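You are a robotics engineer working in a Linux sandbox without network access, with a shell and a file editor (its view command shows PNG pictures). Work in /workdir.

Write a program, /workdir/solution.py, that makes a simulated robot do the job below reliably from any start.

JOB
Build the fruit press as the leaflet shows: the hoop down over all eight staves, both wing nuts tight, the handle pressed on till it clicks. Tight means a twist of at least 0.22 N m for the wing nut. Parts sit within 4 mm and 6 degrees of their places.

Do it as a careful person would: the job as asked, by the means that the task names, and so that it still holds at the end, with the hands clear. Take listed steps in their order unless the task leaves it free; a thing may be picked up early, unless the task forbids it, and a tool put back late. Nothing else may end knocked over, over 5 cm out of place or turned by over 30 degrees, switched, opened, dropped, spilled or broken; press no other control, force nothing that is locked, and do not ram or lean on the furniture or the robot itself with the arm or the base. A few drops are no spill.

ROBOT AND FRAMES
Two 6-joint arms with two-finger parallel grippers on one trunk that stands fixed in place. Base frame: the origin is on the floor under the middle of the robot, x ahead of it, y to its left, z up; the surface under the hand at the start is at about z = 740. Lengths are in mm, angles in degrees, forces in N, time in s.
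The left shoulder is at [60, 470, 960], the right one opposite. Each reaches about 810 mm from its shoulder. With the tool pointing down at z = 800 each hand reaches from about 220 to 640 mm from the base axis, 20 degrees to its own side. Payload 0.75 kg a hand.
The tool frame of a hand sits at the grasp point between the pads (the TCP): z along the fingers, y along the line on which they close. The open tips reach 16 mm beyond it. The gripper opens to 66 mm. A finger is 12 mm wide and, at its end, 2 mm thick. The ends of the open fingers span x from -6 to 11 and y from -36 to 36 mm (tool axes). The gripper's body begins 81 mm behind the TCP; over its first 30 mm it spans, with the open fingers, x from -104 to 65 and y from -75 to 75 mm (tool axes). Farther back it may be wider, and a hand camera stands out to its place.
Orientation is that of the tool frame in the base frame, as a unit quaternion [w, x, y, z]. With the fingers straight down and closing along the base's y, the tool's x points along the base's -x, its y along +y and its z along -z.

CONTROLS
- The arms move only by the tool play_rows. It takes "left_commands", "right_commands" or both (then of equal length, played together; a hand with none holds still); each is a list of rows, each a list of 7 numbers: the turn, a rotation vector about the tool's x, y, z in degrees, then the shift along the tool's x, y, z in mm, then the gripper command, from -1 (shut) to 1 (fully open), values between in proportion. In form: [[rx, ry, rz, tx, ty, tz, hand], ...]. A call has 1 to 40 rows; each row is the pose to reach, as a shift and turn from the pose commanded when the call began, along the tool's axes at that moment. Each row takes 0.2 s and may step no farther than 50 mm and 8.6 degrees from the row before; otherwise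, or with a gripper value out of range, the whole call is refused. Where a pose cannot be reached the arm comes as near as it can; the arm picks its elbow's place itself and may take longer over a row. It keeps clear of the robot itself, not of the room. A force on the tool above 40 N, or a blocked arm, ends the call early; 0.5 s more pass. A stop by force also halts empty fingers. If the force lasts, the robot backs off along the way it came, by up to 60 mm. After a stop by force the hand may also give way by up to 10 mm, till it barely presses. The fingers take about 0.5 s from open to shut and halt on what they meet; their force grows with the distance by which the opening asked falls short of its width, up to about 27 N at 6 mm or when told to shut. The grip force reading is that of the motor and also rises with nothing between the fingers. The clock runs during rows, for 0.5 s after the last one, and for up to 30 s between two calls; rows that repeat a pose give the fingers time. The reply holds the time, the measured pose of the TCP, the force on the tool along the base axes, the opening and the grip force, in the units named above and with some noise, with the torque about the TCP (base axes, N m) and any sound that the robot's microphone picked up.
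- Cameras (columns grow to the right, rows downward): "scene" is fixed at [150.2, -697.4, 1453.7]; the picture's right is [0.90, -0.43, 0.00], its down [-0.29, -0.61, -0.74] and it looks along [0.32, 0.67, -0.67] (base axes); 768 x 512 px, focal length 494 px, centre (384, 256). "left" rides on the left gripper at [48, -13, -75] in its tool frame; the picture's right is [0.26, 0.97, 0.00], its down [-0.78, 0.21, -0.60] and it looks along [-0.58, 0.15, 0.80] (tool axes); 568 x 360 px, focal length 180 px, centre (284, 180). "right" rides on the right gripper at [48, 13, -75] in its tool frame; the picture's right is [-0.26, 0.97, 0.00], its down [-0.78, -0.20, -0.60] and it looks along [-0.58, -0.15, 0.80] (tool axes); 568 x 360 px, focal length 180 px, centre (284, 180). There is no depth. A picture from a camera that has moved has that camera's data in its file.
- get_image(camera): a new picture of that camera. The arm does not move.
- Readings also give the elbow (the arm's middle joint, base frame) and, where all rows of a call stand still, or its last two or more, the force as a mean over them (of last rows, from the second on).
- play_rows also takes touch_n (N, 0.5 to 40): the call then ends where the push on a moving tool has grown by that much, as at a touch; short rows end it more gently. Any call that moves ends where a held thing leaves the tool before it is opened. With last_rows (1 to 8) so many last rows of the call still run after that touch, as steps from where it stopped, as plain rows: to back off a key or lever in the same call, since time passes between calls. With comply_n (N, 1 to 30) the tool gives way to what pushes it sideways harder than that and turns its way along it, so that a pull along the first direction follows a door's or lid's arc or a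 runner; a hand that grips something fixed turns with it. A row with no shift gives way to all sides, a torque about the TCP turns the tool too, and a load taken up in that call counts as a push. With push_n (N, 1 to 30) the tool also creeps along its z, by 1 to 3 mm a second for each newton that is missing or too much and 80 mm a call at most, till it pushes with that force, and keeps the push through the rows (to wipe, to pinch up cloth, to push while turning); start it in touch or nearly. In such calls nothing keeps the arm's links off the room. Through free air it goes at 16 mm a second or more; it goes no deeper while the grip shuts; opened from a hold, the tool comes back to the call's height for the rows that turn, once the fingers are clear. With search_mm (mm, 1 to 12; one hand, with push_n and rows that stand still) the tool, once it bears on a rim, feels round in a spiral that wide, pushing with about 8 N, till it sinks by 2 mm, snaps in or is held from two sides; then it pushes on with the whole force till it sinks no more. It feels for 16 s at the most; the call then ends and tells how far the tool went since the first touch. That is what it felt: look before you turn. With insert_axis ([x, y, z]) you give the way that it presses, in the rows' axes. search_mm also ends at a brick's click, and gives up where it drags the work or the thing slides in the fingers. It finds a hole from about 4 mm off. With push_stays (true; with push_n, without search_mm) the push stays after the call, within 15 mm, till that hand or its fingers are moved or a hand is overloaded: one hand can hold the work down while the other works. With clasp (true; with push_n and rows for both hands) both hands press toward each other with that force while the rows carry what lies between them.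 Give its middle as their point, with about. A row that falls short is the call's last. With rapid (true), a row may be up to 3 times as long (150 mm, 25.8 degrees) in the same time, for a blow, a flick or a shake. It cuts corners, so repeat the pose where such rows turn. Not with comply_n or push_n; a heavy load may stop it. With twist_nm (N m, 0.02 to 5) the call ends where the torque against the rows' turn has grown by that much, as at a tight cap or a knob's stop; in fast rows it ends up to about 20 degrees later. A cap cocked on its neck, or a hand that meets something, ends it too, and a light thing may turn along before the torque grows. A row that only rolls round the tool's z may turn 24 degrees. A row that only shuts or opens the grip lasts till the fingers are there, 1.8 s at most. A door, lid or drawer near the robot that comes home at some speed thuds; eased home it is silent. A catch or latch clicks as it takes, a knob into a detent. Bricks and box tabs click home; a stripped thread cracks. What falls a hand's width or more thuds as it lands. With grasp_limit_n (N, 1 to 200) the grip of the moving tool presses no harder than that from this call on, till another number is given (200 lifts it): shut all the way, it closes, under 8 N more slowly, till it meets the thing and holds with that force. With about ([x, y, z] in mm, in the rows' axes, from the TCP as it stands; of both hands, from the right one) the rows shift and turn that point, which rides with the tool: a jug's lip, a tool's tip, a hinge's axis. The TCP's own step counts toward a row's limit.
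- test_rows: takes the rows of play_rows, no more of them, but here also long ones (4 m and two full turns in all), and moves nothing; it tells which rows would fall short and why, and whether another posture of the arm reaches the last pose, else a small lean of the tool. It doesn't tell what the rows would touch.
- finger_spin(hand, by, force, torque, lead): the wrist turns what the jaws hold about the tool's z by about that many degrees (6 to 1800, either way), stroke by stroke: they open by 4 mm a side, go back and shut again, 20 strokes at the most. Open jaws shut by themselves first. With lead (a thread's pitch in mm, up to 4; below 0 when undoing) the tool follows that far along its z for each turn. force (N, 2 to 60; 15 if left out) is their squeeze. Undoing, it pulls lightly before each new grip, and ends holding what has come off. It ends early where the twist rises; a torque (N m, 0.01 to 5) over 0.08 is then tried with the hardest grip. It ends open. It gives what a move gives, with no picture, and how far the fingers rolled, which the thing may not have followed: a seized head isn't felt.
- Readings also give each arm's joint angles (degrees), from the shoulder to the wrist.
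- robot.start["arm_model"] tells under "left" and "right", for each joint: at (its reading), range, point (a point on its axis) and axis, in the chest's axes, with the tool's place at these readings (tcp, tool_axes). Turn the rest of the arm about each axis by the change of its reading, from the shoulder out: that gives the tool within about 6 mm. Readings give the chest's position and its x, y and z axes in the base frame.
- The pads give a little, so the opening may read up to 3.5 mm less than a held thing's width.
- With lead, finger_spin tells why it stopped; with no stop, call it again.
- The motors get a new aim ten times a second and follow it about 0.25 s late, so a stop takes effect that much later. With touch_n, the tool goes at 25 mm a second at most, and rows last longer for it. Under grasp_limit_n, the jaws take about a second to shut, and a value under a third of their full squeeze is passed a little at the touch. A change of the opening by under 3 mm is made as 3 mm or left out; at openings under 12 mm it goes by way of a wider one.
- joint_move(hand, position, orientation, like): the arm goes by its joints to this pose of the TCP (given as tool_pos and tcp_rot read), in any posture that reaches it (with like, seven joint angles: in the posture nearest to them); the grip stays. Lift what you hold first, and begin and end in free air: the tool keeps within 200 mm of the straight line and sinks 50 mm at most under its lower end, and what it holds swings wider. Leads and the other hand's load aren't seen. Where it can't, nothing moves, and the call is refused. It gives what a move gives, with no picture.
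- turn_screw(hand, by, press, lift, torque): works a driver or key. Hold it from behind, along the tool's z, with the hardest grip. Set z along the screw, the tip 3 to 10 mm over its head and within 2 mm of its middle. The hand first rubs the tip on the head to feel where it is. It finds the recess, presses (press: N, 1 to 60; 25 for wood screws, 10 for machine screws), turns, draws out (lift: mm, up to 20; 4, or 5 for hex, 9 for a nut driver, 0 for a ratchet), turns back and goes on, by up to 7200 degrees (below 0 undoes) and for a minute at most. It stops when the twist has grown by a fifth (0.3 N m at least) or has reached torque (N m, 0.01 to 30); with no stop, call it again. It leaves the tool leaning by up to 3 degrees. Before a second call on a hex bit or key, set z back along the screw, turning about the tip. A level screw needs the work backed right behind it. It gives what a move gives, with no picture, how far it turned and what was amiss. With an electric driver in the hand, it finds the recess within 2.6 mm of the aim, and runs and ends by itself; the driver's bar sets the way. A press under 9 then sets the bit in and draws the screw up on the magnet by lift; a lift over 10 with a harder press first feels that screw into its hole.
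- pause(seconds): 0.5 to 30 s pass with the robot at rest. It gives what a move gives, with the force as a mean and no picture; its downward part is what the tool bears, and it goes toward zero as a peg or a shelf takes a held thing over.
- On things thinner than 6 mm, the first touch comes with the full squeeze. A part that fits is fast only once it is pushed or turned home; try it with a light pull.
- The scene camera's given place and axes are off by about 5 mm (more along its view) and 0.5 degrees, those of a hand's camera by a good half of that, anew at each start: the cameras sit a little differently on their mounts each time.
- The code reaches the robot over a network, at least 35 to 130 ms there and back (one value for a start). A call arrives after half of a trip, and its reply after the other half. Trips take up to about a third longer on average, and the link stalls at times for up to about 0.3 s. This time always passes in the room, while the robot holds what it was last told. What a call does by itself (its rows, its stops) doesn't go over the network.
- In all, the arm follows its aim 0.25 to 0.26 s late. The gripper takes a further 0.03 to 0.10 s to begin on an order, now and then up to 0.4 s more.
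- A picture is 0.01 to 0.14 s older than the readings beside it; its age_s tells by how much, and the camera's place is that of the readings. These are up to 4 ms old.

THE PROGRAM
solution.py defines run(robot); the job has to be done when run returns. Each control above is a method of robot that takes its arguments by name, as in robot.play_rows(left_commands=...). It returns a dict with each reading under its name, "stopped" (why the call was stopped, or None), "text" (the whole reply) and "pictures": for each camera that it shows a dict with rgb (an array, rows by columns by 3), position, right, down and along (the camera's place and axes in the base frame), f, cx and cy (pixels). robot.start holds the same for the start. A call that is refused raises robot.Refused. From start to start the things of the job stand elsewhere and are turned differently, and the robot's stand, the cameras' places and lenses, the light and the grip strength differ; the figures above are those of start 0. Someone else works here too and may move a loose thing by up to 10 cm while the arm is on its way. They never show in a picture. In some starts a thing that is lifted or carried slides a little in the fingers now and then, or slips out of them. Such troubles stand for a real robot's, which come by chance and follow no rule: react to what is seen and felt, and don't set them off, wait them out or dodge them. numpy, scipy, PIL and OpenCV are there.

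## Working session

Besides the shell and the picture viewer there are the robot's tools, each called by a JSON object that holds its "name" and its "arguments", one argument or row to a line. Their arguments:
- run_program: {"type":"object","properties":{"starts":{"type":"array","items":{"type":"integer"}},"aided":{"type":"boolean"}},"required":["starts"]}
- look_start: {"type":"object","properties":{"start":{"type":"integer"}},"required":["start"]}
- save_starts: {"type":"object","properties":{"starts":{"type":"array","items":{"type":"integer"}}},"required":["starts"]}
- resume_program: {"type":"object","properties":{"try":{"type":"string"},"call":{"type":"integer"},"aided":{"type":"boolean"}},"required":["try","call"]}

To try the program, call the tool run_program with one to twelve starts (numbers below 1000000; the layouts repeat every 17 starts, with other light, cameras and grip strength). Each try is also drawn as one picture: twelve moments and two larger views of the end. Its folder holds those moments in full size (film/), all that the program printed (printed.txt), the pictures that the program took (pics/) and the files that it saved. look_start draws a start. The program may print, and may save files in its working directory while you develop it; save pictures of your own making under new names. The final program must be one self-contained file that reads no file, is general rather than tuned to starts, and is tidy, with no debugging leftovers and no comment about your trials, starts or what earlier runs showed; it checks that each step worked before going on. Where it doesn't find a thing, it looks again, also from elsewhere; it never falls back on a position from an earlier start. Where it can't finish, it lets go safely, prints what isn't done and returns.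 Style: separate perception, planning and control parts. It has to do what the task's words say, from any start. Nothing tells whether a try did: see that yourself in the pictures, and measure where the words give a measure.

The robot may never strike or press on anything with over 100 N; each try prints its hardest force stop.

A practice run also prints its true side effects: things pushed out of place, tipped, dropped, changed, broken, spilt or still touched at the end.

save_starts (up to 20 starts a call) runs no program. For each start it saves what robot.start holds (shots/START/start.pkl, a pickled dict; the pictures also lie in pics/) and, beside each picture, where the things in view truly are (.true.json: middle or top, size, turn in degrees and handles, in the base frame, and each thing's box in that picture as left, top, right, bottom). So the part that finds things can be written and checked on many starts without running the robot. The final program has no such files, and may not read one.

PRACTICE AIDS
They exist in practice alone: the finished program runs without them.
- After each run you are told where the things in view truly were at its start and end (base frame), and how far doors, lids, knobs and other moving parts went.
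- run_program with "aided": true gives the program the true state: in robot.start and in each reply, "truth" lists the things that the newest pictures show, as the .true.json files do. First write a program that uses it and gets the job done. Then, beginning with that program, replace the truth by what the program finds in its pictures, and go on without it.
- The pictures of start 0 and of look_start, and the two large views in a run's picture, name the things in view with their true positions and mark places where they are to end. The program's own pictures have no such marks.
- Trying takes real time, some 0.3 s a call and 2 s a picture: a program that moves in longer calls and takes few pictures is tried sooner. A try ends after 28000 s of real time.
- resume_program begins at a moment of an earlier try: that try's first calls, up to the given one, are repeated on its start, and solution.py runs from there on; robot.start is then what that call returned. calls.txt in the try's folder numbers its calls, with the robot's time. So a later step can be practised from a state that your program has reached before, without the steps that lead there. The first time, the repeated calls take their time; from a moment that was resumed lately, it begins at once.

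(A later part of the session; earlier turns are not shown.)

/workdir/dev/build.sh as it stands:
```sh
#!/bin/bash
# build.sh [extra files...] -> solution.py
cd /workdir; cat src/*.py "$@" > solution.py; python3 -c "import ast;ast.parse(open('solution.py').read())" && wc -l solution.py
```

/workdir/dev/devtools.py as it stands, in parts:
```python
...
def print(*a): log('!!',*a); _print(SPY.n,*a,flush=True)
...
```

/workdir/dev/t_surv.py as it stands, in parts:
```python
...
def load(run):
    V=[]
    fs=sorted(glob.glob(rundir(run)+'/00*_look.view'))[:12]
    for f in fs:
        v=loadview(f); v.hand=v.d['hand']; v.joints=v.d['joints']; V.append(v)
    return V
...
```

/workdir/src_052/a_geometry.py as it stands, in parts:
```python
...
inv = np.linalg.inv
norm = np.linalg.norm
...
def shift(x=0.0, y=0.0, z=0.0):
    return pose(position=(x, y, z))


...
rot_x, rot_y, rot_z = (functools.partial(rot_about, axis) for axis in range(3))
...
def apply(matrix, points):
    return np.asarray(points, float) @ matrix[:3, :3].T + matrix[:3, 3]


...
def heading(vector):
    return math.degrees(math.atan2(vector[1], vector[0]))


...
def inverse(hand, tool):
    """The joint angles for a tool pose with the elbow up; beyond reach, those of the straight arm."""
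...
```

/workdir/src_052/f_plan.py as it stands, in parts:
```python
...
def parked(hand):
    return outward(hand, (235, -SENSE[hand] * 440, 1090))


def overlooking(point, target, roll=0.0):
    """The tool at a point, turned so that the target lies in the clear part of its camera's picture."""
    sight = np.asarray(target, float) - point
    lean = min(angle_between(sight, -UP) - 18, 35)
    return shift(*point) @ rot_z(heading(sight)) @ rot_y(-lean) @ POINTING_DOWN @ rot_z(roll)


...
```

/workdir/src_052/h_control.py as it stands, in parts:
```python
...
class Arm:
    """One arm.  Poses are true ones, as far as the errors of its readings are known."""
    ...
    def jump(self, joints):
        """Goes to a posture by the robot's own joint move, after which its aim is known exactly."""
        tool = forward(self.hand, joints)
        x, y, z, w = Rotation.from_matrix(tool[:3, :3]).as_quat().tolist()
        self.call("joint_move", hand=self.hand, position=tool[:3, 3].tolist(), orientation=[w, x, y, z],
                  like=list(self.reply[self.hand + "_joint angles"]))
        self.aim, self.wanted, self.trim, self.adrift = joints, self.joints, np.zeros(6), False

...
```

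View /workdir/v/a.png

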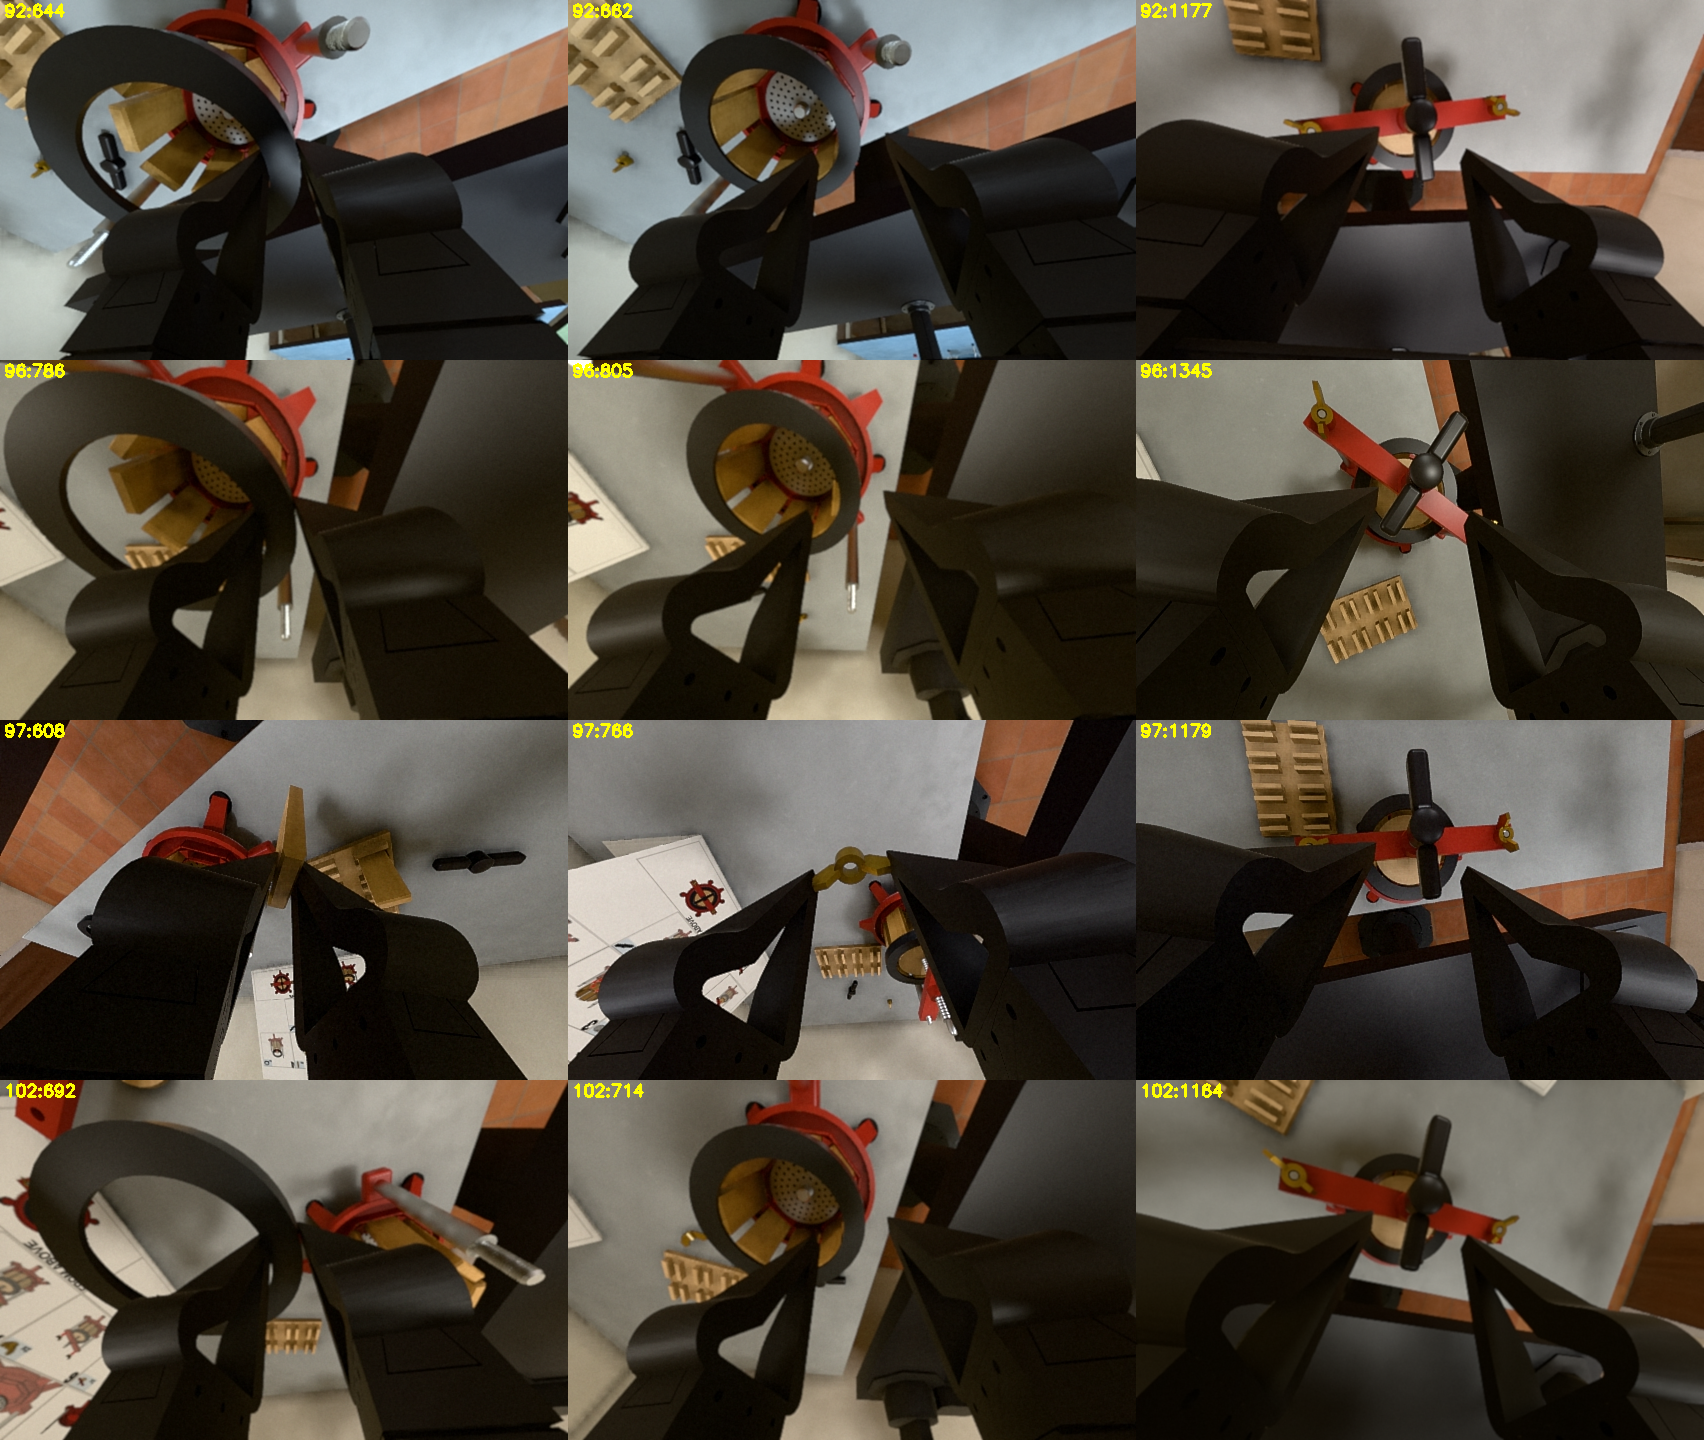

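```bash
cd /workdir; cp solution.py final_052.py; grep -n "^def parked" -A8 solution.py; grep -n "^def outward" -A12 solution.py; grep -n "def survey" -A26 solution.py; grep -n "def park(" -A10 solution.py;  grep -n "def look(" -A14 solution.py; for s in 92 93 94 95 96 97 98 99 100 101 102 103; do echo -n "$s:$(tail -n 1 runs/052_start$s/calls.txt | cut -d' ' -f1) "; done
```

```text
1339:def parked(hand):
1340-    return outward(hand, (235, -SENSE[hand] * 440, 1090))
1341-
1342-
1343-def overlooking(point, target, roll=0.0):
1344-    """The tool at a point, turned so that the target lies in the clear part of its camera's picture."""
1345-    sight = np.asarray(target, float) - point
1346-    lean = min(angle_between(sight, -UP) - 18, 35)
1347-    return shift(*point) @ rot_z(heading(sight)) @ rot_y(-lean) @ POINTING_DOWN @ rot_z(roll)
161:def outward(hand, point, lean=0.0, roll=0.0):
162-    """The tool at a point, pointing down but leaning away from its shoulder, then rolled."""
163-    away = heading(np.asarray(point, float) - SHOULDER[hand])
164-    return shift(*point) @ rot_z(away) @ rot_y(-lean) @ POINTING_DOWN @ rot_z(roll)
165-
166-
167-def loft(*rings):
168-    """A closed body through polygons that run counter-clockwise, seen from the last."""
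169-    count = len(rings[0])
170-    faces = [list(range(count))[::-1], [count * (len(rings) - 1) + i for i in range(count)]]
171-    for level in range(len(rings) - 1):
172-        faces += band(level * count, (level + 1) * count, count)
173-    return np.vstack(rings).astype(float), faces
1350:def survey_poses(hand):
1351-    """Poses high over the table from which a hand's camera sees all of its half and the middle."""
1352-    mirror = np.array([1, -SENSE[hand], 1])
1353-    return [overlooking(point * mirror, (*target, TABLE_Z + 30) * mirror, roll) for point, target, roll in (
1354-        ((300, 430, 1060), (450, 430), 0), ((420, 330, 1050), (660, 330), 0), ((480, 270, 1050), (500, -40), 25),
1355-        ((300, 330, 1060), (480, 0), 0), ((330, 110, 1050), (520, -60), -30), ((290, 20, 1000), (500, -40), 20))]
1356-
1357-
1358-def lookouts(hand, spot, cloud):
1359-    """Poses from which a hand's camera sees a spot from near by, each from another side."""
1360-    for side in (0, 55, -55):
1361-        frame = shift(*spot) @ rot_z(heading(SHOULDER[hand] - spot) + side)
1362-        for distance, height in sorted(itertools.product((70, 130, 200, 280), (130, 190, 260, 330)), key=norm):
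1363-            tool = overlooking(apply(frame, (distance, 0, height)), spot)
1364-            if tool[0, 3] > 220 and posture_cost(hand, [tool]) < 5 and arm_clearance(
1365-                    hand, inverse(hand, tool), gripper_solid(hand, 66), cloud, 40) > 30:
1366-                yield tool
1367-                break
1368-
1369-
1370-def plain_pose(view, load, held, goal, solid, others, front):
1371-    """A pose, at or near a goal, in which the hand's camera sees its load before a ground of another colour."""
1372-    hand, cloud = view.hand, cloud_of(others)
1373-    patch = view.covered([(load.shape, view.tool @ held)], 8) > view.hidden
1374-    floor = np.array(list(itertools.product(np.arange(front - 300, front, 8), range(-700, 700, 8), [TABLE_Z])))
1375-    points = np.vstack([floor] + [apply(thing.place, thing.shape.cloud) for thing in others])
1376-    weights = np.concatenate([np.full(len(floor), 3.0)] + [
--
1868:    def survey(self):
1869-        return [view for hand in HANDS for view in self.views_from(hand, survey_poses(hand))]
1870-
1871-    def views_round(self, hand, spot):
1872-        return self.views_from(hand, lookouts(hand, spot, cloud_of(self.others(self.arms[hand].load))))
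1873-
1874-    def search(self, kind, known, spot, views, hunch=None):
1875-        """Looks for a part near a spot, then all over the table; a hunch is a weak sighting that counts only then."""
1876-        for hand in sorted(HANDS, key=lambda hand: norm(spot - SHOULDER[hand])):
1877-            views += self.views_round(hand, spot)
1878-            found = views and find(kind, views, known)
1879-            if found:
1880-                return found
1881-        found = find(kind, views + self.survey(), known) or hunch
1882-        if not found:
1883-            raise Unfinished(f"the {kind.name} is nowhere to be seen")
1884-        return found
1885-
1886-    def refind(self, thing):
1887-        """Looks for a lost thing: where it was, in the berths that it may have dropped into, and on the table."""
1888-        spot = np.array([*thing.centre[:2], TABLE_Z + 0.6 * thing.shape.vertices[:, 2].max()])
1889-        known, whole = self.others(thing, *self.riders(thing)), thing.laden(self.riders(thing))
1890-        views = list(self.views_round(nearest_hand(spot), spot))
1891-        sightings = [(confirm(twin, views, known), twin) for twin in whole.hunches()]
1892-        support, found = max(sightings, key=lambda pair: pair[0])
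1893-        if support < 0.55:
1894-            found = self.search(whole.kind, known, spot, views, support > thing.kind.faint and found)
1844:    def park(self, arm):
1845-        if norm(twist(inv(arm.tool) @ parked(arm.hand))) > 40:
1846-            self.go(arm, parked(arm.hand))
1847-
1848-    def travel(self, arm, target):
1849-        self.park(self.arms[other(arm.hand)])
1850-        self.go(arm, target)
1851-
1852-    def go(self, arm, target):
1853-        arm.regain()
1854-        start, goal, cloud = inverse(arm.hand, arm.tool), inverse(arm.hand, target), cloud_of(self.others(arm.load))
1783:    def look(self):
1784-        reply = self.robot.get_image(camera=self.hand)
1785-        picture, self.heard = reply["pictures"][self.hand], self.heard + str(reply.get("heard", ""))
1786-        self.joints = inverse(self.hand, camera_of(picture) @ inv(self.given_mount))
1787-        view = View(picture, self.tool @ self.mount, self.tool, self.gap)
1788-        view.hand, view.joints = self.hand, self.joints
1789-        return view
1790-
1791-    def find_mount(self):
1792-        """Finds where the camera truly sits, from the fingers in its first picture."""
1793-        view, tool = View(self.robot.start["pictures"][self.hand]), tool_of(self.robot.start, self.hand)
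1794-        self.given_mount = inv(tool) @ view.camera
1795-        fit = Fit([view], jaws_shape(self.gap), tool, spread(tool, (2.5, 2.5, 4), 0.3, view.camera),
1796-                  blurs=(10, 7, 5, 3, 2, 1, 1))
1797-        self.mount = inv(fit.place) @ view.camera
92:1137 93:1141 94:1047 95:1101 96:1304 97:1140 98:1146 99:1174 100:1187 101:1150 102:1126 103:1320 
```

```bash
cd /workdir; cat > dev/inspect_end.py <<'EOF'


def run(robot):
    seen = {}
    def note(reply):
        for t in reply.get("truth") or []:
            c = t.get("centre", t.get("middle"))
            seen[t["name"], tuple(np.round(np.array(c) / 1.0))] = t
    note(robot.start)
    for hand, points in (("left", [(330, 260, 1090), (450, 230, 1090)]), ("right", [(400, -260, 1090)])):
        arm = Arm(robot, hand)
        for p in points + [None]:
            try:
                arm.jump(inverse(hand, overlooking(np.array(p, float), (360, -10, 850)) if p else parked(hand)))
                if p:
                    note(robot.get_image(camera=hand)); note(robot.get_image(camera="scene"))
            except Trouble as e:
                print("refused", e)
    things = list(seen.values())
    pos = lambda t: np.array(t.get("centre", t.get("middle")), float)
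    foot = [t for t in things if t["name"] == "press foot"][0]
    F = rot_z(foot["yaw"]); F[:3, 3] = pos(foot); F = F @ shift(0, 13.5, 0)
    worst, pockets = {}, set()
    for t in things:
        p = apply(inv(F), pos(t)); p[2] = pos(t)[2]; n = t["name"]
        if n == "stave":
            k = round(heading(p[:2]) / 45); pockets.add(k % 8); goal = apply(rot_z(45 * k), (55, 0, 840))
        elif n == "wing nut":
            goal = (100 * np.sign(p[0]), 0, 950); n += "+" if p[0] > 0 else "-"
        elif n in ("strainer disc", "hoop", "press head", "press handle"):
            goal = (0, 0, {"strainer disc": 803, "hoop": 885, "press head": 935, "press handle": 993}[n])
        else:
            continue
        old = worst.get(n, (0, 0))
        worst[n] = (max(old[0], round(float(norm(p - goal)), 1)), max(old[1], t.get("tilt", 0)))
    print("pockets filled", len(pockets), "| worst (mm off, tilt):", worst)
EOF
dev/build.sh dev/inspect_end.py; python3 - <<'EOF'
import json,glob
f=sorted(glob.glob('/workdir/shots/*/pics/*scene.true.json'))[0]; print(json.load(open(f))[0] if isinstance(json.load(open(f)),list) else list(json.load(open(f)).items())[:1])
EOF
```

```text
2431 solution.py
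[('time_s', 0.0)]
```

{"name": "resume_program", "arguments": {
  "try": "052_start102",
  "call": 1126,
  "aided": true
}}

```text
start 102: the program ran to its end; ended at 1568 s after 11 calls; force stops 0; side effects: none; picture: runs/053_start102/film.png
truly, at the start (base frame, mm): press foot middle [540.0, -41.0, 845.0], turned 98.0 degrees; strainer disc middle [303.0, -124.0, 753.0], turned -71.0 degrees; stave middle [486.0, 291.0, 802.0], turned -103.0 degrees; stave middle [535.0, 279.0, 802.0], turned -103.0 degrees; stave middle [583.0, 268.0, 802.0], turned -103.0 degrees; stave middle [632.0, 256.0, 802.0], turned -103.0 degrees; stave middle [470.0, 223.0, 802.0], turned -103.0 degrees; stave middle [518.0, 211.0, 802.0], turned -103.0 degrees; stave middle [567.0, 200.0, 802.0], turned -103.0 degrees; stave middle [615.0, 188.0, 802.0], turned -103.0 degrees; hoop middle [345.0, -319.0, 749.0], turned 178.0 degrees; press head middle [570.0, -291.0, 800.0], turned 32.0 degrees; wing nut middle [324.0, -25.0, 749.0], turned 119.0 degrees; wing nut middle [561.0, 119.0, 749.0], turned -157.0 degrees; press handle middle [329.0, 181.0, 751.0], turned 97.0 degrees; stave rack middle [551.0, 240.0, 753.0], turned -103.0 degrees
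truly, at the end (base frame, mm): press foot middle [364.0, -11.0, 845.0], turned 93.0 degrees; strainer disc middle [352.0, -12.0, 803.0], turned 134.0 degrees; stave middle [314.0, -52.0, 840.0], turned 138.0 degrees; stave middle [347.0, 43.0, 840.0], turned 3.0 degrees; stave middle [405.0, -8.0, 840.0], turned -87.0 degrees; stave middle [387.0, 29.0, 840.0], turned -42.0 degrees; stave middle [296.0, -15.0, 840.0], turned -87.0 degrees; stave middle [353.0, -66.0, 840.0], turned -177.0 degrees; hoop middle [352.0, -11.0, 885.0], turned -5.0 degrees; press head middle [351.0, -12.0, 935.0], turned 93.0 degrees; wing nut middle [345.0, 88.0, 950.0], turned -117.0 degrees; press handle middle [351.0, -12.0, 993.0], turned -87.0 degrees
pockets filled 8 | worst (mm off, tilt): {'strainer disc': (1.5, 0), 'stave': (0.9, 0), 'hoop': (1.6, 0), 'press head': (0.6, 0), 'wing nut-': (0.6, 0), 'wing nut+': (0.3, 0), 'press handle': (0.6, 0)}
```

{"name": "resume_program", "arguments": {
  "try": "052_start92",
  "call": 1137,
  "aided": true
}}

```text
start 92: the program ran to its end; ended at 1638 s after 11 calls; force stops 0; side effects: none; picture: runs/054_start92/film.png
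truly, at the start (base frame, mm): press foot middle [494.0, -58.0, 845.0], turned -85.0 degrees; strainer disc middle [408.0, -269.0, 753.0], turned 130.0 degrees; stave middle [483.0, 240.0, 802.0], turned -89.0 degrees; stave middle [533.0, 241.0, 802.0], turned -89.0 degrees; stave middle [583.0, 242.0, 802.0], turned -89.0 degrees; stave middle [633.0, 243.0, 802.0], turned -89.0 degrees; stave middle [484.0, 170.0, 802.0], turned -89.0 degrees; stave middle [534.0, 171.0, 802.0], turned -89.0 degrees; stave middle [584.0, 172.0, 802.0], turned -89.0 degrees; stave middle [634.0, 173.0, 802.0], turned -89.0 degrees; hoop middle [419.0, -459.0, 749.0], turned 48.0 degrees; press head middle [626.0, -346.0, 800.0], turned 112.0 degrees; wing nut middle [419.0, 134.0, 749.0], turned 27.0 degrees; wing nut middle [692.0, -129.0, 749.0], turned 171.0 degrees; press handle middle [377.0, 241.0, 751.0], turned 48.0 degrees; stave rack middle [559.0, 207.0, 753.0], turned -89.0 degrees
truly, at the end (base frame, mm): press foot middle [357.0, -5.0, 845.0], turned -79.0 degrees; strainer disc middle [370.0, -5.0, 803.0], turned -69.0 degrees; stave middle [325.0, 28.0, 840.0], turned 56.0 degrees; stave middle [339.0, -49.0, 840.0], turned -34.0 degrees; stave middle [360.0, 51.0, 840.0], turned 10.0 degrees; stave middle [381.0, -57.0, 840.0], turned -169.0 degrees; stave middle [401.0, 42.0, 840.0], turned 146.0 degrees; stave middle [316.0, -14.0, 840.0], turned -79.0 degrees; stave middle [424.0, 7.0, 840.0], turned -79.0 degrees; hoop middle [369.0, -4.0, 885.0], turned -55.0 degrees; press head middle [369.0, -2.0, 935.0], turned 101.0 degrees; wing nut middle [351.0, 95.0, 950.0], turned 65.0 degrees; press handle middle [369.0, -2.0, 993.0], turned -80.0 degrees
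pockets filled 8 | worst (mm off, tilt): {'strainer disc': (2.6, 0), 'stave': (1.2, 0), 'hoop': (2.0, 0), 'press head': (1.3, 0), 'wing nut-': (0.8, 0), 'wing nut+': (0.5, 0), 'press handle': (1.3, 0)}
```

{"name": "resume_program", "arguments": {
  "try": "052_start94",
  "call": 1047,
  "aided": true
}}

```text
start 94: the program ran to its end; ended at 1398 s after 11 calls; force stops 0; side effects: none; picture: runs/055_start94/film.png
truly, at the start (base frame, mm): press foot middle [495.0, -51.0, 845.0], turned -94.0 degrees; strainer disc middle [344.0, -240.0, 753.0], turned -87.0 degrees; stave middle [450.0, 195.0, 802.0], turned -90.0 degrees; stave middle [500.0, 195.0, 802.0], turned -90.0 degrees; stave middle [550.0, 195.0, 802.0], turned -90.0 degrees; stave middle [600.0, 195.0, 802.0], turned -90.0 degrees; stave middle [450.0, 125.0, 802.0], turned -90.0 degrees; stave middle [500.0, 125.0, 802.0], turned -90.0 degrees; stave middle [550.0, 125.0, 802.0], turned -90.0 degrees; stave middle [600.0, 125.0, 802.0], turned -90.0 degrees; hoop middle [389.0, -432.0, 749.0], turned -134.0 degrees; press head middle [628.0, -310.0, 800.0], turned -25.0 degrees; wing nut middle [310.0, 56.0, 749.0], turned 160.0 degrees; wing nut middle [344.0, -135.0, 749.0], turned 90.0 degrees; press handle middle [570.0, 267.0, 751.0], turned 104.0 degrees; stave rack middle [525.0, 160.0, 753.0], turned -90.0 degrees
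truly, at the end (base frame, mm): press foot middle [356.0, -29.0, 845.0], turned -88.0 degrees; strainer disc middle [371.0, -28.0, 803.0], turned -127.0 degrees; stave middle [330.0, 9.0, 840.0], turned 47.0 degrees; stave middle [407.0, 11.0, 840.0], turned 136.0 degrees; stave middle [410.0, -66.0, 840.0], turned -133.0 degrees; stave middle [314.0, -31.0, 840.0], turned -89.0 degrees; stave middle [332.0, -69.0, 840.0], turned -43.0 degrees; stave middle [368.0, 26.0, 840.0], turned -178.0 degrees; stave middle [424.0, -27.0, 840.0], turned -88.0 degrees; stave middle [371.0, -83.0, 840.0], turned -178.0 degrees; hoop middle [368.0, -29.0, 885.0], turned 160.0 degrees; press head middle [370.0, -28.0, 935.0], turned -88.0 degrees; wing nut middle [366.0, 71.0, 950.0], turned 76.0 degrees; press handle middle [370.0, -28.0, 993.0], turned 89.0 degrees
pockets filled 8 | worst (mm off, tilt): {'strainer disc': (1.6, 0), 'stave': (0.8, 0), 'hoop': (1.6, 0), 'press head': (0.7, 0), 'wing nut-': (0.4, 0), 'wing nut+': (1.1, 0), 'press handle': (0.7, 0)}
```

{"name": "resume_program", "arguments": {
  "try": "052_start95",
  "call": 1101,
  "aided": true
}}

```text
start 95: the program ran to its end; ended at 1476 s after 11 calls; force stops 0; side effects: none; picture: runs/056_start95/film.png
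truly, at the start (base frame, mm): press foot middle [486.0, -39.0, 845.0], turned -87.0 degrees; strainer disc middle [293.0, -161.0, 753.0], turned 17.0 degrees; stave middle [446.0, 212.0, 802.0], turned -67.0 degrees; stave middle [492.0, 231.0, 802.0], turned -67.0 degrees; stave middle [538.0, 251.0, 802.0], turned -67.0 degrees; stave middle [584.0, 271.0, 802.0], turned -67.0 degrees; stave middle [474.0, 147.0, 802.0], turned -67.0 degrees; stave middle [520.0, 167.0, 802.0], turned -67.0 degrees; stave middle [566.0, 187.0, 802.0], turned -67.0 degrees; stave middle [612.0, 206.0, 802.0], turned -67.0 degrees; hoop middle [340.0, -330.0, 749.0], turned 92.0 degrees; press head middle [602.0, -334.0, 800.0], turned -118.0 degrees; wing nut middle [273.0, -30.0, 749.0], turned 48.0 degrees; wing nut middle [402.0, 375.0, 749.0], turned 133.0 degrees; press handle middle [304.0, 302.0, 751.0], turned -100.0 degrees; stave rack middle [529.0, 209.0, 753.0], turned -67.0 degrees
truly, at the end (base frame, mm): press foot middle [339.0, -9.0, 845.0], turned -81.0 degrees; strainer disc middle [354.0, -8.0, 803.0], turned 51.0 degrees; stave middle [308.0, 25.0, 840.0], turned 54.0 degrees; stave middle [385.0, 37.0, 840.0], turned -36.0 degrees; stave middle [397.0, -40.0, 840.0], turned 54.0 degrees; stave middle [298.0, -16.0, 840.0], turned -80.0 degrees; stave middle [320.0, -51.0, 840.0], turned -36.0 degrees; stave middle [344.0, 47.0, 840.0], turned 9.0 degrees; stave middle [361.0, -62.0, 840.0], turned -171.0 degrees; stave middle [406.0, 2.0, 840.0], turned -81.0 degrees; hoop middle [354.0, -6.0, 885.0], turned -57.0 degrees; press head middle [352.0, -7.0, 935.0], turned -81.0 degrees; wing nut middle [368.0, -106.0, 950.0], turned -133.0 degrees;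 wing nut middle [336.0, 92.0, 950.0], turned 145.0 degrees; press handle middle [352.0, -7.0, 993.0], turned 100.0 degrees
pockets filled 8 | worst (mm off, tilt): {'strainer disc': (2.0, 0), 'stave': (0.8, 0), 'hoop': (1.9, 0), 'press head': (0.4, 0), 'wing nut+': (0.3, 0), 'wing nut-': (0.7, 0), 'press handle': (0.4, 0)}
```

{"name": "resume_program", "arguments": {
  "try": "052_start96",
  "call": 1304,
  "aided": true
}}

```text
start 96: the program ran to its end; ended at 1783 s after 11 calls; force stops 0; side effects: none; picture: runs/057_start96/film.png
truly, at the start (base frame, mm): press foot middle [544.0, -20.0, 845.0], turned 37.0 degrees; strainer disc middle [302.0, -157.0, 753.0], turned -63.0 degrees; stave middle [404.0, 245.0, 802.0], turned -88.0 degrees; stave middle [454.0, 247.0, 802.0], turned -88.0 degrees; stave middle [504.0, 249.0, 802.0], turned -88.0 degrees; stave middle [554.0, 252.0, 802.0], turned -88.0 degrees; stave middle [407.0, 175.0, 802.0], turned -88.0 degrees; stave middle [457.0, 177.0, 802.0], turned -88.0 degrees; stave middle [507.0, 180.0, 802.0], turned -88.0 degrees; stave middle [557.0, 182.0, 802.0], turned -88.0 degrees; hoop middle [354.0, -373.0, 749.0], turned -129.0 degrees; press head middle [538.0, -387.0, 800.0], turned 87.0 degrees; wing nut middle [321.0, 47.0, 749.0], turned -112.0 degrees; wing nut middle [298.0, 280.0, 749.0], turned -67.0 degrees; press handle middle [550.0, 337.0, 751.0], turned 116.0 degrees; stave rack middle [481.0, 213.0, 753.0], turned -88.0 degrees
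truly, at the end (base frame, mm): press foot middle [339.0, -15.0, 845.0], turned -51.0 degrees; strainer disc middle [349.0, -8.0, 803.0], turned 18.0 degrees; stave middle [355.0, 48.0, 840.0], turned -6.0 degrees; stave middle [403.0, -12.0, 840.0], turned 84.0 degrees; stave middle [315.0, 36.0, 840.0], turned -141.0 degrees; stave middle [307.0, -41.0, 840.0], turned -51.0 degrees; stave middle [295.0, -1.0, 840.0], turned 84.0 degrees; stave middle [344.0, -61.0, 840.0], turned -5.0 degrees; stave middle [392.0, 27.0, 840.0], turned 129.0 degrees; stave middle [384.0, -48.0, 840.0], turned -141.0 degrees; hoop middle [346.0, -6.0, 885.0], turned 45.0 degrees; press head middle [349.0, -5.0, 935.0], turned 129.0 degrees; wing nut middle [413.0, -84.0, 950.0], turned 78.0 degrees; wing nut middle [286.0, 71.0, 950.0], turned 56.0 degrees; press handle middle [349.0, -5.0, 993.0], turned -49.0 degrees
pockets filled 8 | worst (mm off, tilt): {'strainer disc': (1.6, 0), 'stave': (1.3, 1), 'hoop': (3.5, 0), 'press head': (1.6, 0), 'wing nut+': (0.6, 0), 'wing nut-': (0.6, 0), 'press handle': (1.6, 0)}
```

{"name": "resume_program", "arguments": {
  "try": "052_start97",
  "call": 1140,
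  "aided": true
}}

```text
start 97: the program ran to its end; ended at 1533 s after 11 calls; force stops 0; side effects: none; picture: runs/058_start97/film.png
truly, at the start (base frame, mm): press foot middle [581.0, -75.0, 845.0], turned 102.0 degrees; strainer disc middle [394.0, -127.0, 753.0], turned 3.0 degrees; stave middle [454.0, 187.0, 802.0], turned -93.0 degrees; stave middle [504.0, 185.0, 802.0], turned -93.0 degrees; stave middle [554.0, 182.0, 802.0], turned -93.0 degrees; stave middle [604.0, 180.0, 802.0], turned -93.0 degrees; stave middle [451.0, 117.0, 802.0], turned -93.0 degrees; stave middle [501.0, 115.0, 802.0], turned -93.0 degrees; stave middle [551.0, 112.0, 802.0], turned -93.0 degrees; stave middle [601.0, 110.0, 802.0], turned -93.0 degrees; hoop middle [384.0, -444.0, 749.0], turned -100.0 degrees; press head middle [621.0, -409.0, 800.0], turned 83.0 degrees; wing nut middle [361.0, 129.0, 749.0], turned -153.0 degrees; wing nut middle [388.0, -29.0, 749.0], turned -20.0 degrees; press handle middle [547.0, 318.0, 751.0], turned 158.0 degrees; stave rack middle [528.0, 148.0, 753.0], turned -93.0 degrees
truly, at the end (base frame, mm): press foot middle [380.0, -30.0, 845.0], turned 88.0 degrees; strainer disc middle [367.0, -29.0, 803.0], turned 84.0 degrees; stave middle [328.0, 11.0, 840.0], turned -137.0 degrees; stave middle [367.0, 26.0, 840.0], turned -2.0 degrees; stave middle [404.0, -69.0, 840.0], turned 43.0 degrees; stave middle [311.0, -27.0, 840.0], turned -92.0 degrees; stave middle [406.0, 8.0, 840.0], turned -47.0 degrees; stave middle [326.0, -67.0, 840.0], turned -47.0 degrees; stave middle [421.0, -31.0, 840.0], turned -92.0 degrees; stave middle [364.0, -84.0, 840.0], turned 178.0 degrees; hoop middle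 [366.0, -29.0, 885.0], turned -174.0 degrees; press head middle [365.0, -29.0, 935.0], turned 89.0 degrees; wing nut middle [369.0, 71.0, 950.0], turned -82.0 degrees; wing nut middle [363.0, -129.0, 950.0], turned 15.0 degrees; press handle middle [365.0, -29.0, 993.0], turned 89.0 degrees
pockets filled 8 | worst (mm off, tilt): {'strainer disc': (0.7, 0), 'stave': (1.5, 0), 'hoop': (0.7, 0), 'press head': (1.6, 0), 'wing nut+': (1.2, 0), 'wing nut-': (0.5, 0), 'press handle': (1.6, 0)}
```

{"name": "resume_program", "arguments": {
  "try": "052_start98",
  "call": 1146,
  "aided": true
}}

```text
start 98: the program ran to its end; ended at 1606 s after 11 calls; force stops 0; side effects: none; picture: runs/059_start98/film.png
truly, at the start (base frame, mm): press foot middle [565.0, -31.0, 845.0], turned -90.0 degrees; strainer disc middle [388.0, -223.0, 753.0], turned -101.0 degrees; stave middle [436.0, 231.0, 802.0], turned -98.0 degrees; stave middle [486.0, 224.0, 802.0], turned -98.0 degrees; stave middle [536.0, 217.0, 802.0], turned -98.0 degrees; stave middle [585.0, 210.0, 802.0], turned -98.0 degrees; stave middle [427.0, 162.0, 802.0], turned -98.0 degrees; stave middle [476.0, 155.0, 802.0], turned -98.0 degrees; stave middle [526.0, 148.0, 802.0], turned -98.0 degrees; stave middle [575.0, 141.0, 802.0], turned -98.0 degrees; hoop middle [402.0, -378.0, 749.0], turned 178.0 degrees; press head middle [647.0, -346.0, 800.0], turned -81.0 degrees; wing nut middle [302.0, -81.0, 749.0], turned -2.0 degrees; wing nut middle [315.0, 42.0, 749.0], turned 147.0 degrees; press handle middle [743.0, 227.0, 751.0], turned -88.0 degrees; stave rack middle [506.0, 186.0, 753.0], turned -98.0 degrees
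truly, at the end (base frame, mm): press foot middle [349.0, -2.0, 845.0], turned -85.0 degrees; strainer disc middle [362.0, 1.0, 803.0], turned -7.0 degrees; stave middle [328.0, -43.0, 840.0], turned 140.0 degrees; stave middle [358.0, 54.0, 840.0], turned 5.0 degrees; stave middle [308.0, -6.0, 840.0], turned -86.0 degrees; stave middle [399.0, 41.0, 840.0], turned 139.0 degrees; stave middle [405.0, -36.0, 840.0], turned -130.0 degrees; stave middle [417.0, 3.0, 840.0], turned -86.0 degrees; hoop middle [363.0, 0.0, 885.0], turned 69.0 degrees; press head middle [364.0, 0.0, 935.0], turned -85.0 degrees; wing nut middle [371.0, -101.0, 950.0], turned -17.0 degrees; wing nut middle [355.0, 98.0, 950.0], turned -88.0 degrees; press handle middle [364.0, 0.0, 993.0], turned -85.0 degrees
pockets filled 8 | worst (mm off, tilt): {'strainer disc': (1.9, 0), 'stave': (1.2, 0), 'hoop': (1.0, 0), 'press head': (1.8, 0), 'wing nut+': (0.6, 0), 'wing nut-': (1.5, 0), 'press handle': (1.8, 0)}
```

{"name": "resume_program", "arguments": {
  "try": "052_start103",
  "call": 1320,
  "aided": true
}}

```text
start 103: the program ran to its end; ended at 1918 s after 11 calls; force stops 0; side effects: none; picture: runs/060_start103/film.png
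truly, at the start (base frame, mm): press foot middle [441.0, -8.0, 845.0], turned -79.0 degrees; strainer disc middle [626.0, -44.0, 753.0], turned -170.0 degrees; stave middle [401.0, 281.0, 802.0], turned -95.0 degrees; stave middle [451.0, 277.0, 802.0], turned -95.0 degrees; stave middle [501.0, 273.0, 802.0], turned -95.0 degrees; stave middle [551.0, 269.0, 802.0], turned -95.0 degrees; stave middle [395.0, 211.0, 802.0], turned -95.0 degrees; stave middle [445.0, 207.0, 802.0], turned -95.0 degrees; stave middle [495.0, 203.0, 802.0], turned -95.0 degrees; stave middle [545.0, 199.0, 802.0], turned -95.0 degrees; hoop middle [331.0, -312.0, 749.0], turned -159.0 degrees; press head middle [497.0, -313.0, 800.0], turned -92.0 degrees; wing nut middle [287.0, -131.0, 749.0], turned 90.0 degrees; wing nut middle [387.0, -182.0, 749.0], turned 74.0 degrees; press handle middle [509.0, 406.0, 751.0], turned 7.0 degrees; stave rack middle [473.0, 240.0, 753.0], turned -95.0 degrees
truly, at the end (base frame, mm): press foot middle [338.0, 3.0, 845.0], turned -72.0 degrees; strainer disc middle [352.0, 7.0, 803.0], turned 151.0 degrees; stave middle [302.0, 32.0, 840.0], turned 63.0 degrees; stave middle [325.0, -42.0, 840.0], turned 153.0 degrees; stave middle [334.0, 60.0, 840.0], turned -162.0 degrees; stave middle [403.0, 24.0, 840.0], turned -72.0 degrees; stave middle [376.0, 56.0, 840.0], turned 153.0 degrees; stave middle [400.0, -18.0, 840.0], turned 63.0 degrees; stave middle [298.0, -10.0, 840.0], turned -72.0 degrees; stave middle [368.0, -45.0, 840.0], turned -162.0 degrees; hoop middle [351.0, 7.0, 885.0], turned 78.0 degrees; press head middle [351.0, 8.0, 935.0], turned -72.0 degrees; wing nut middle [320.0, 102.0, 950.0], turned 56.0 degrees; wing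 nut middle [381.0, -88.0, 950.0], turned 177.0 degrees; press handle middle [351.0, 8.0, 993.0], turned 108.0 degrees
pockets filled 8 | worst (mm off, tilt): {'strainer disc': (1.2, 0), 'stave': (0.9, 0), 'hoop': (0.2, 0), 'press head': (0.8, 0), 'wing nut-': (0.3, 0), 'wing nut+': (0.7, 0), 'press handle': (0.8, 0)}
```

```bash
cd /workdir; dev/build.sh; cmp solution.py final_052.py && cmp solution.py runs/052_start92/solution.py && echo "restored: identical to the tried file"
python3 - <<'EOF'
import numpy as np
T={93:((371,-14,125),[(362,-21),(360,-23),(361,-22),(361,-22)],[(306,-14),(351,-76),(316,-54),(369,32),(415,-31),(405,10),(329,22),(393,-67)],[(418,-104),(302,59)]),
99:((378,-15,87),[(362,-15),(364,-13),(365,-14),(365,-14)],[(328,27),(405,23),(367,41),(419,-17),(324,-51),(401,-54),(310,-11),(362,-69)],[(369,86),(359,-114)]),
100:((359,-47,-77),[(374,-43),(372,-44),(374,-45),(374,-45)],[(326,-16),(402,2),(420,-73),(319,-57),(344,-91),(360,10),(426,-32),(385,-98)],[(395,-142),(350,53)]),
101:((343,1,-66),[(357,7),(356,5),(356,7),(356,7)],[(304,27),(335,-44),(406,-13),(406,28),(375,58),(333,56),(305,-16),(377,-43)],[(395,-85),(315,98)])}
for s,((x,y,a),mid,st,nu) in T.items():
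    u=np.exp(1j*np.radians(a)); o=x+1j*y+13.5j*u; L=lambda P:(np.array([p+1j*q for p,q in P])-o)/u
    z=L(st); k=np.round(np.angle(z,deg=True)/45); n=L(nu)
    print(s,'disc/hoop/head/handle',abs(L(mid)).round(1),'pockets',len(set(k%8)),'worst stave',abs(z-55*np.exp(1j*np.pi/4*k)).max().round(1),'nuts',abs(n-100*np.sign(n.real)).round(1))
EOF
for s in 96 101; do echo "== $s"; awk 'NF>4' runs/052_start$s/calls.txt | cut -c1-200 | head; done
```

```text
2395 solution.py
restored: identical to the tried file
93 disc/hoop/head/handle [2.2 1.3 1.1 1.1] pockets 8 worst stave 1.8 nuts [0.8 1.3]
99 disc/hoop/head/handle [2.6 1.4 0.6 0.6] pockets 8 worst stave 1.2 nuts [0.9 0.3]
100 disc/hoop/head/handle [2.1 0.2 2.1 2.1] pockets 8 worst stave 1.3 nuts [0.7 0.6]
101 disc/hoop/head/handle [1.7 1.6 0.8 0.8] pockets 8 worst stave 1.1 nuts [1.  0.4]
== 96
== 101
```

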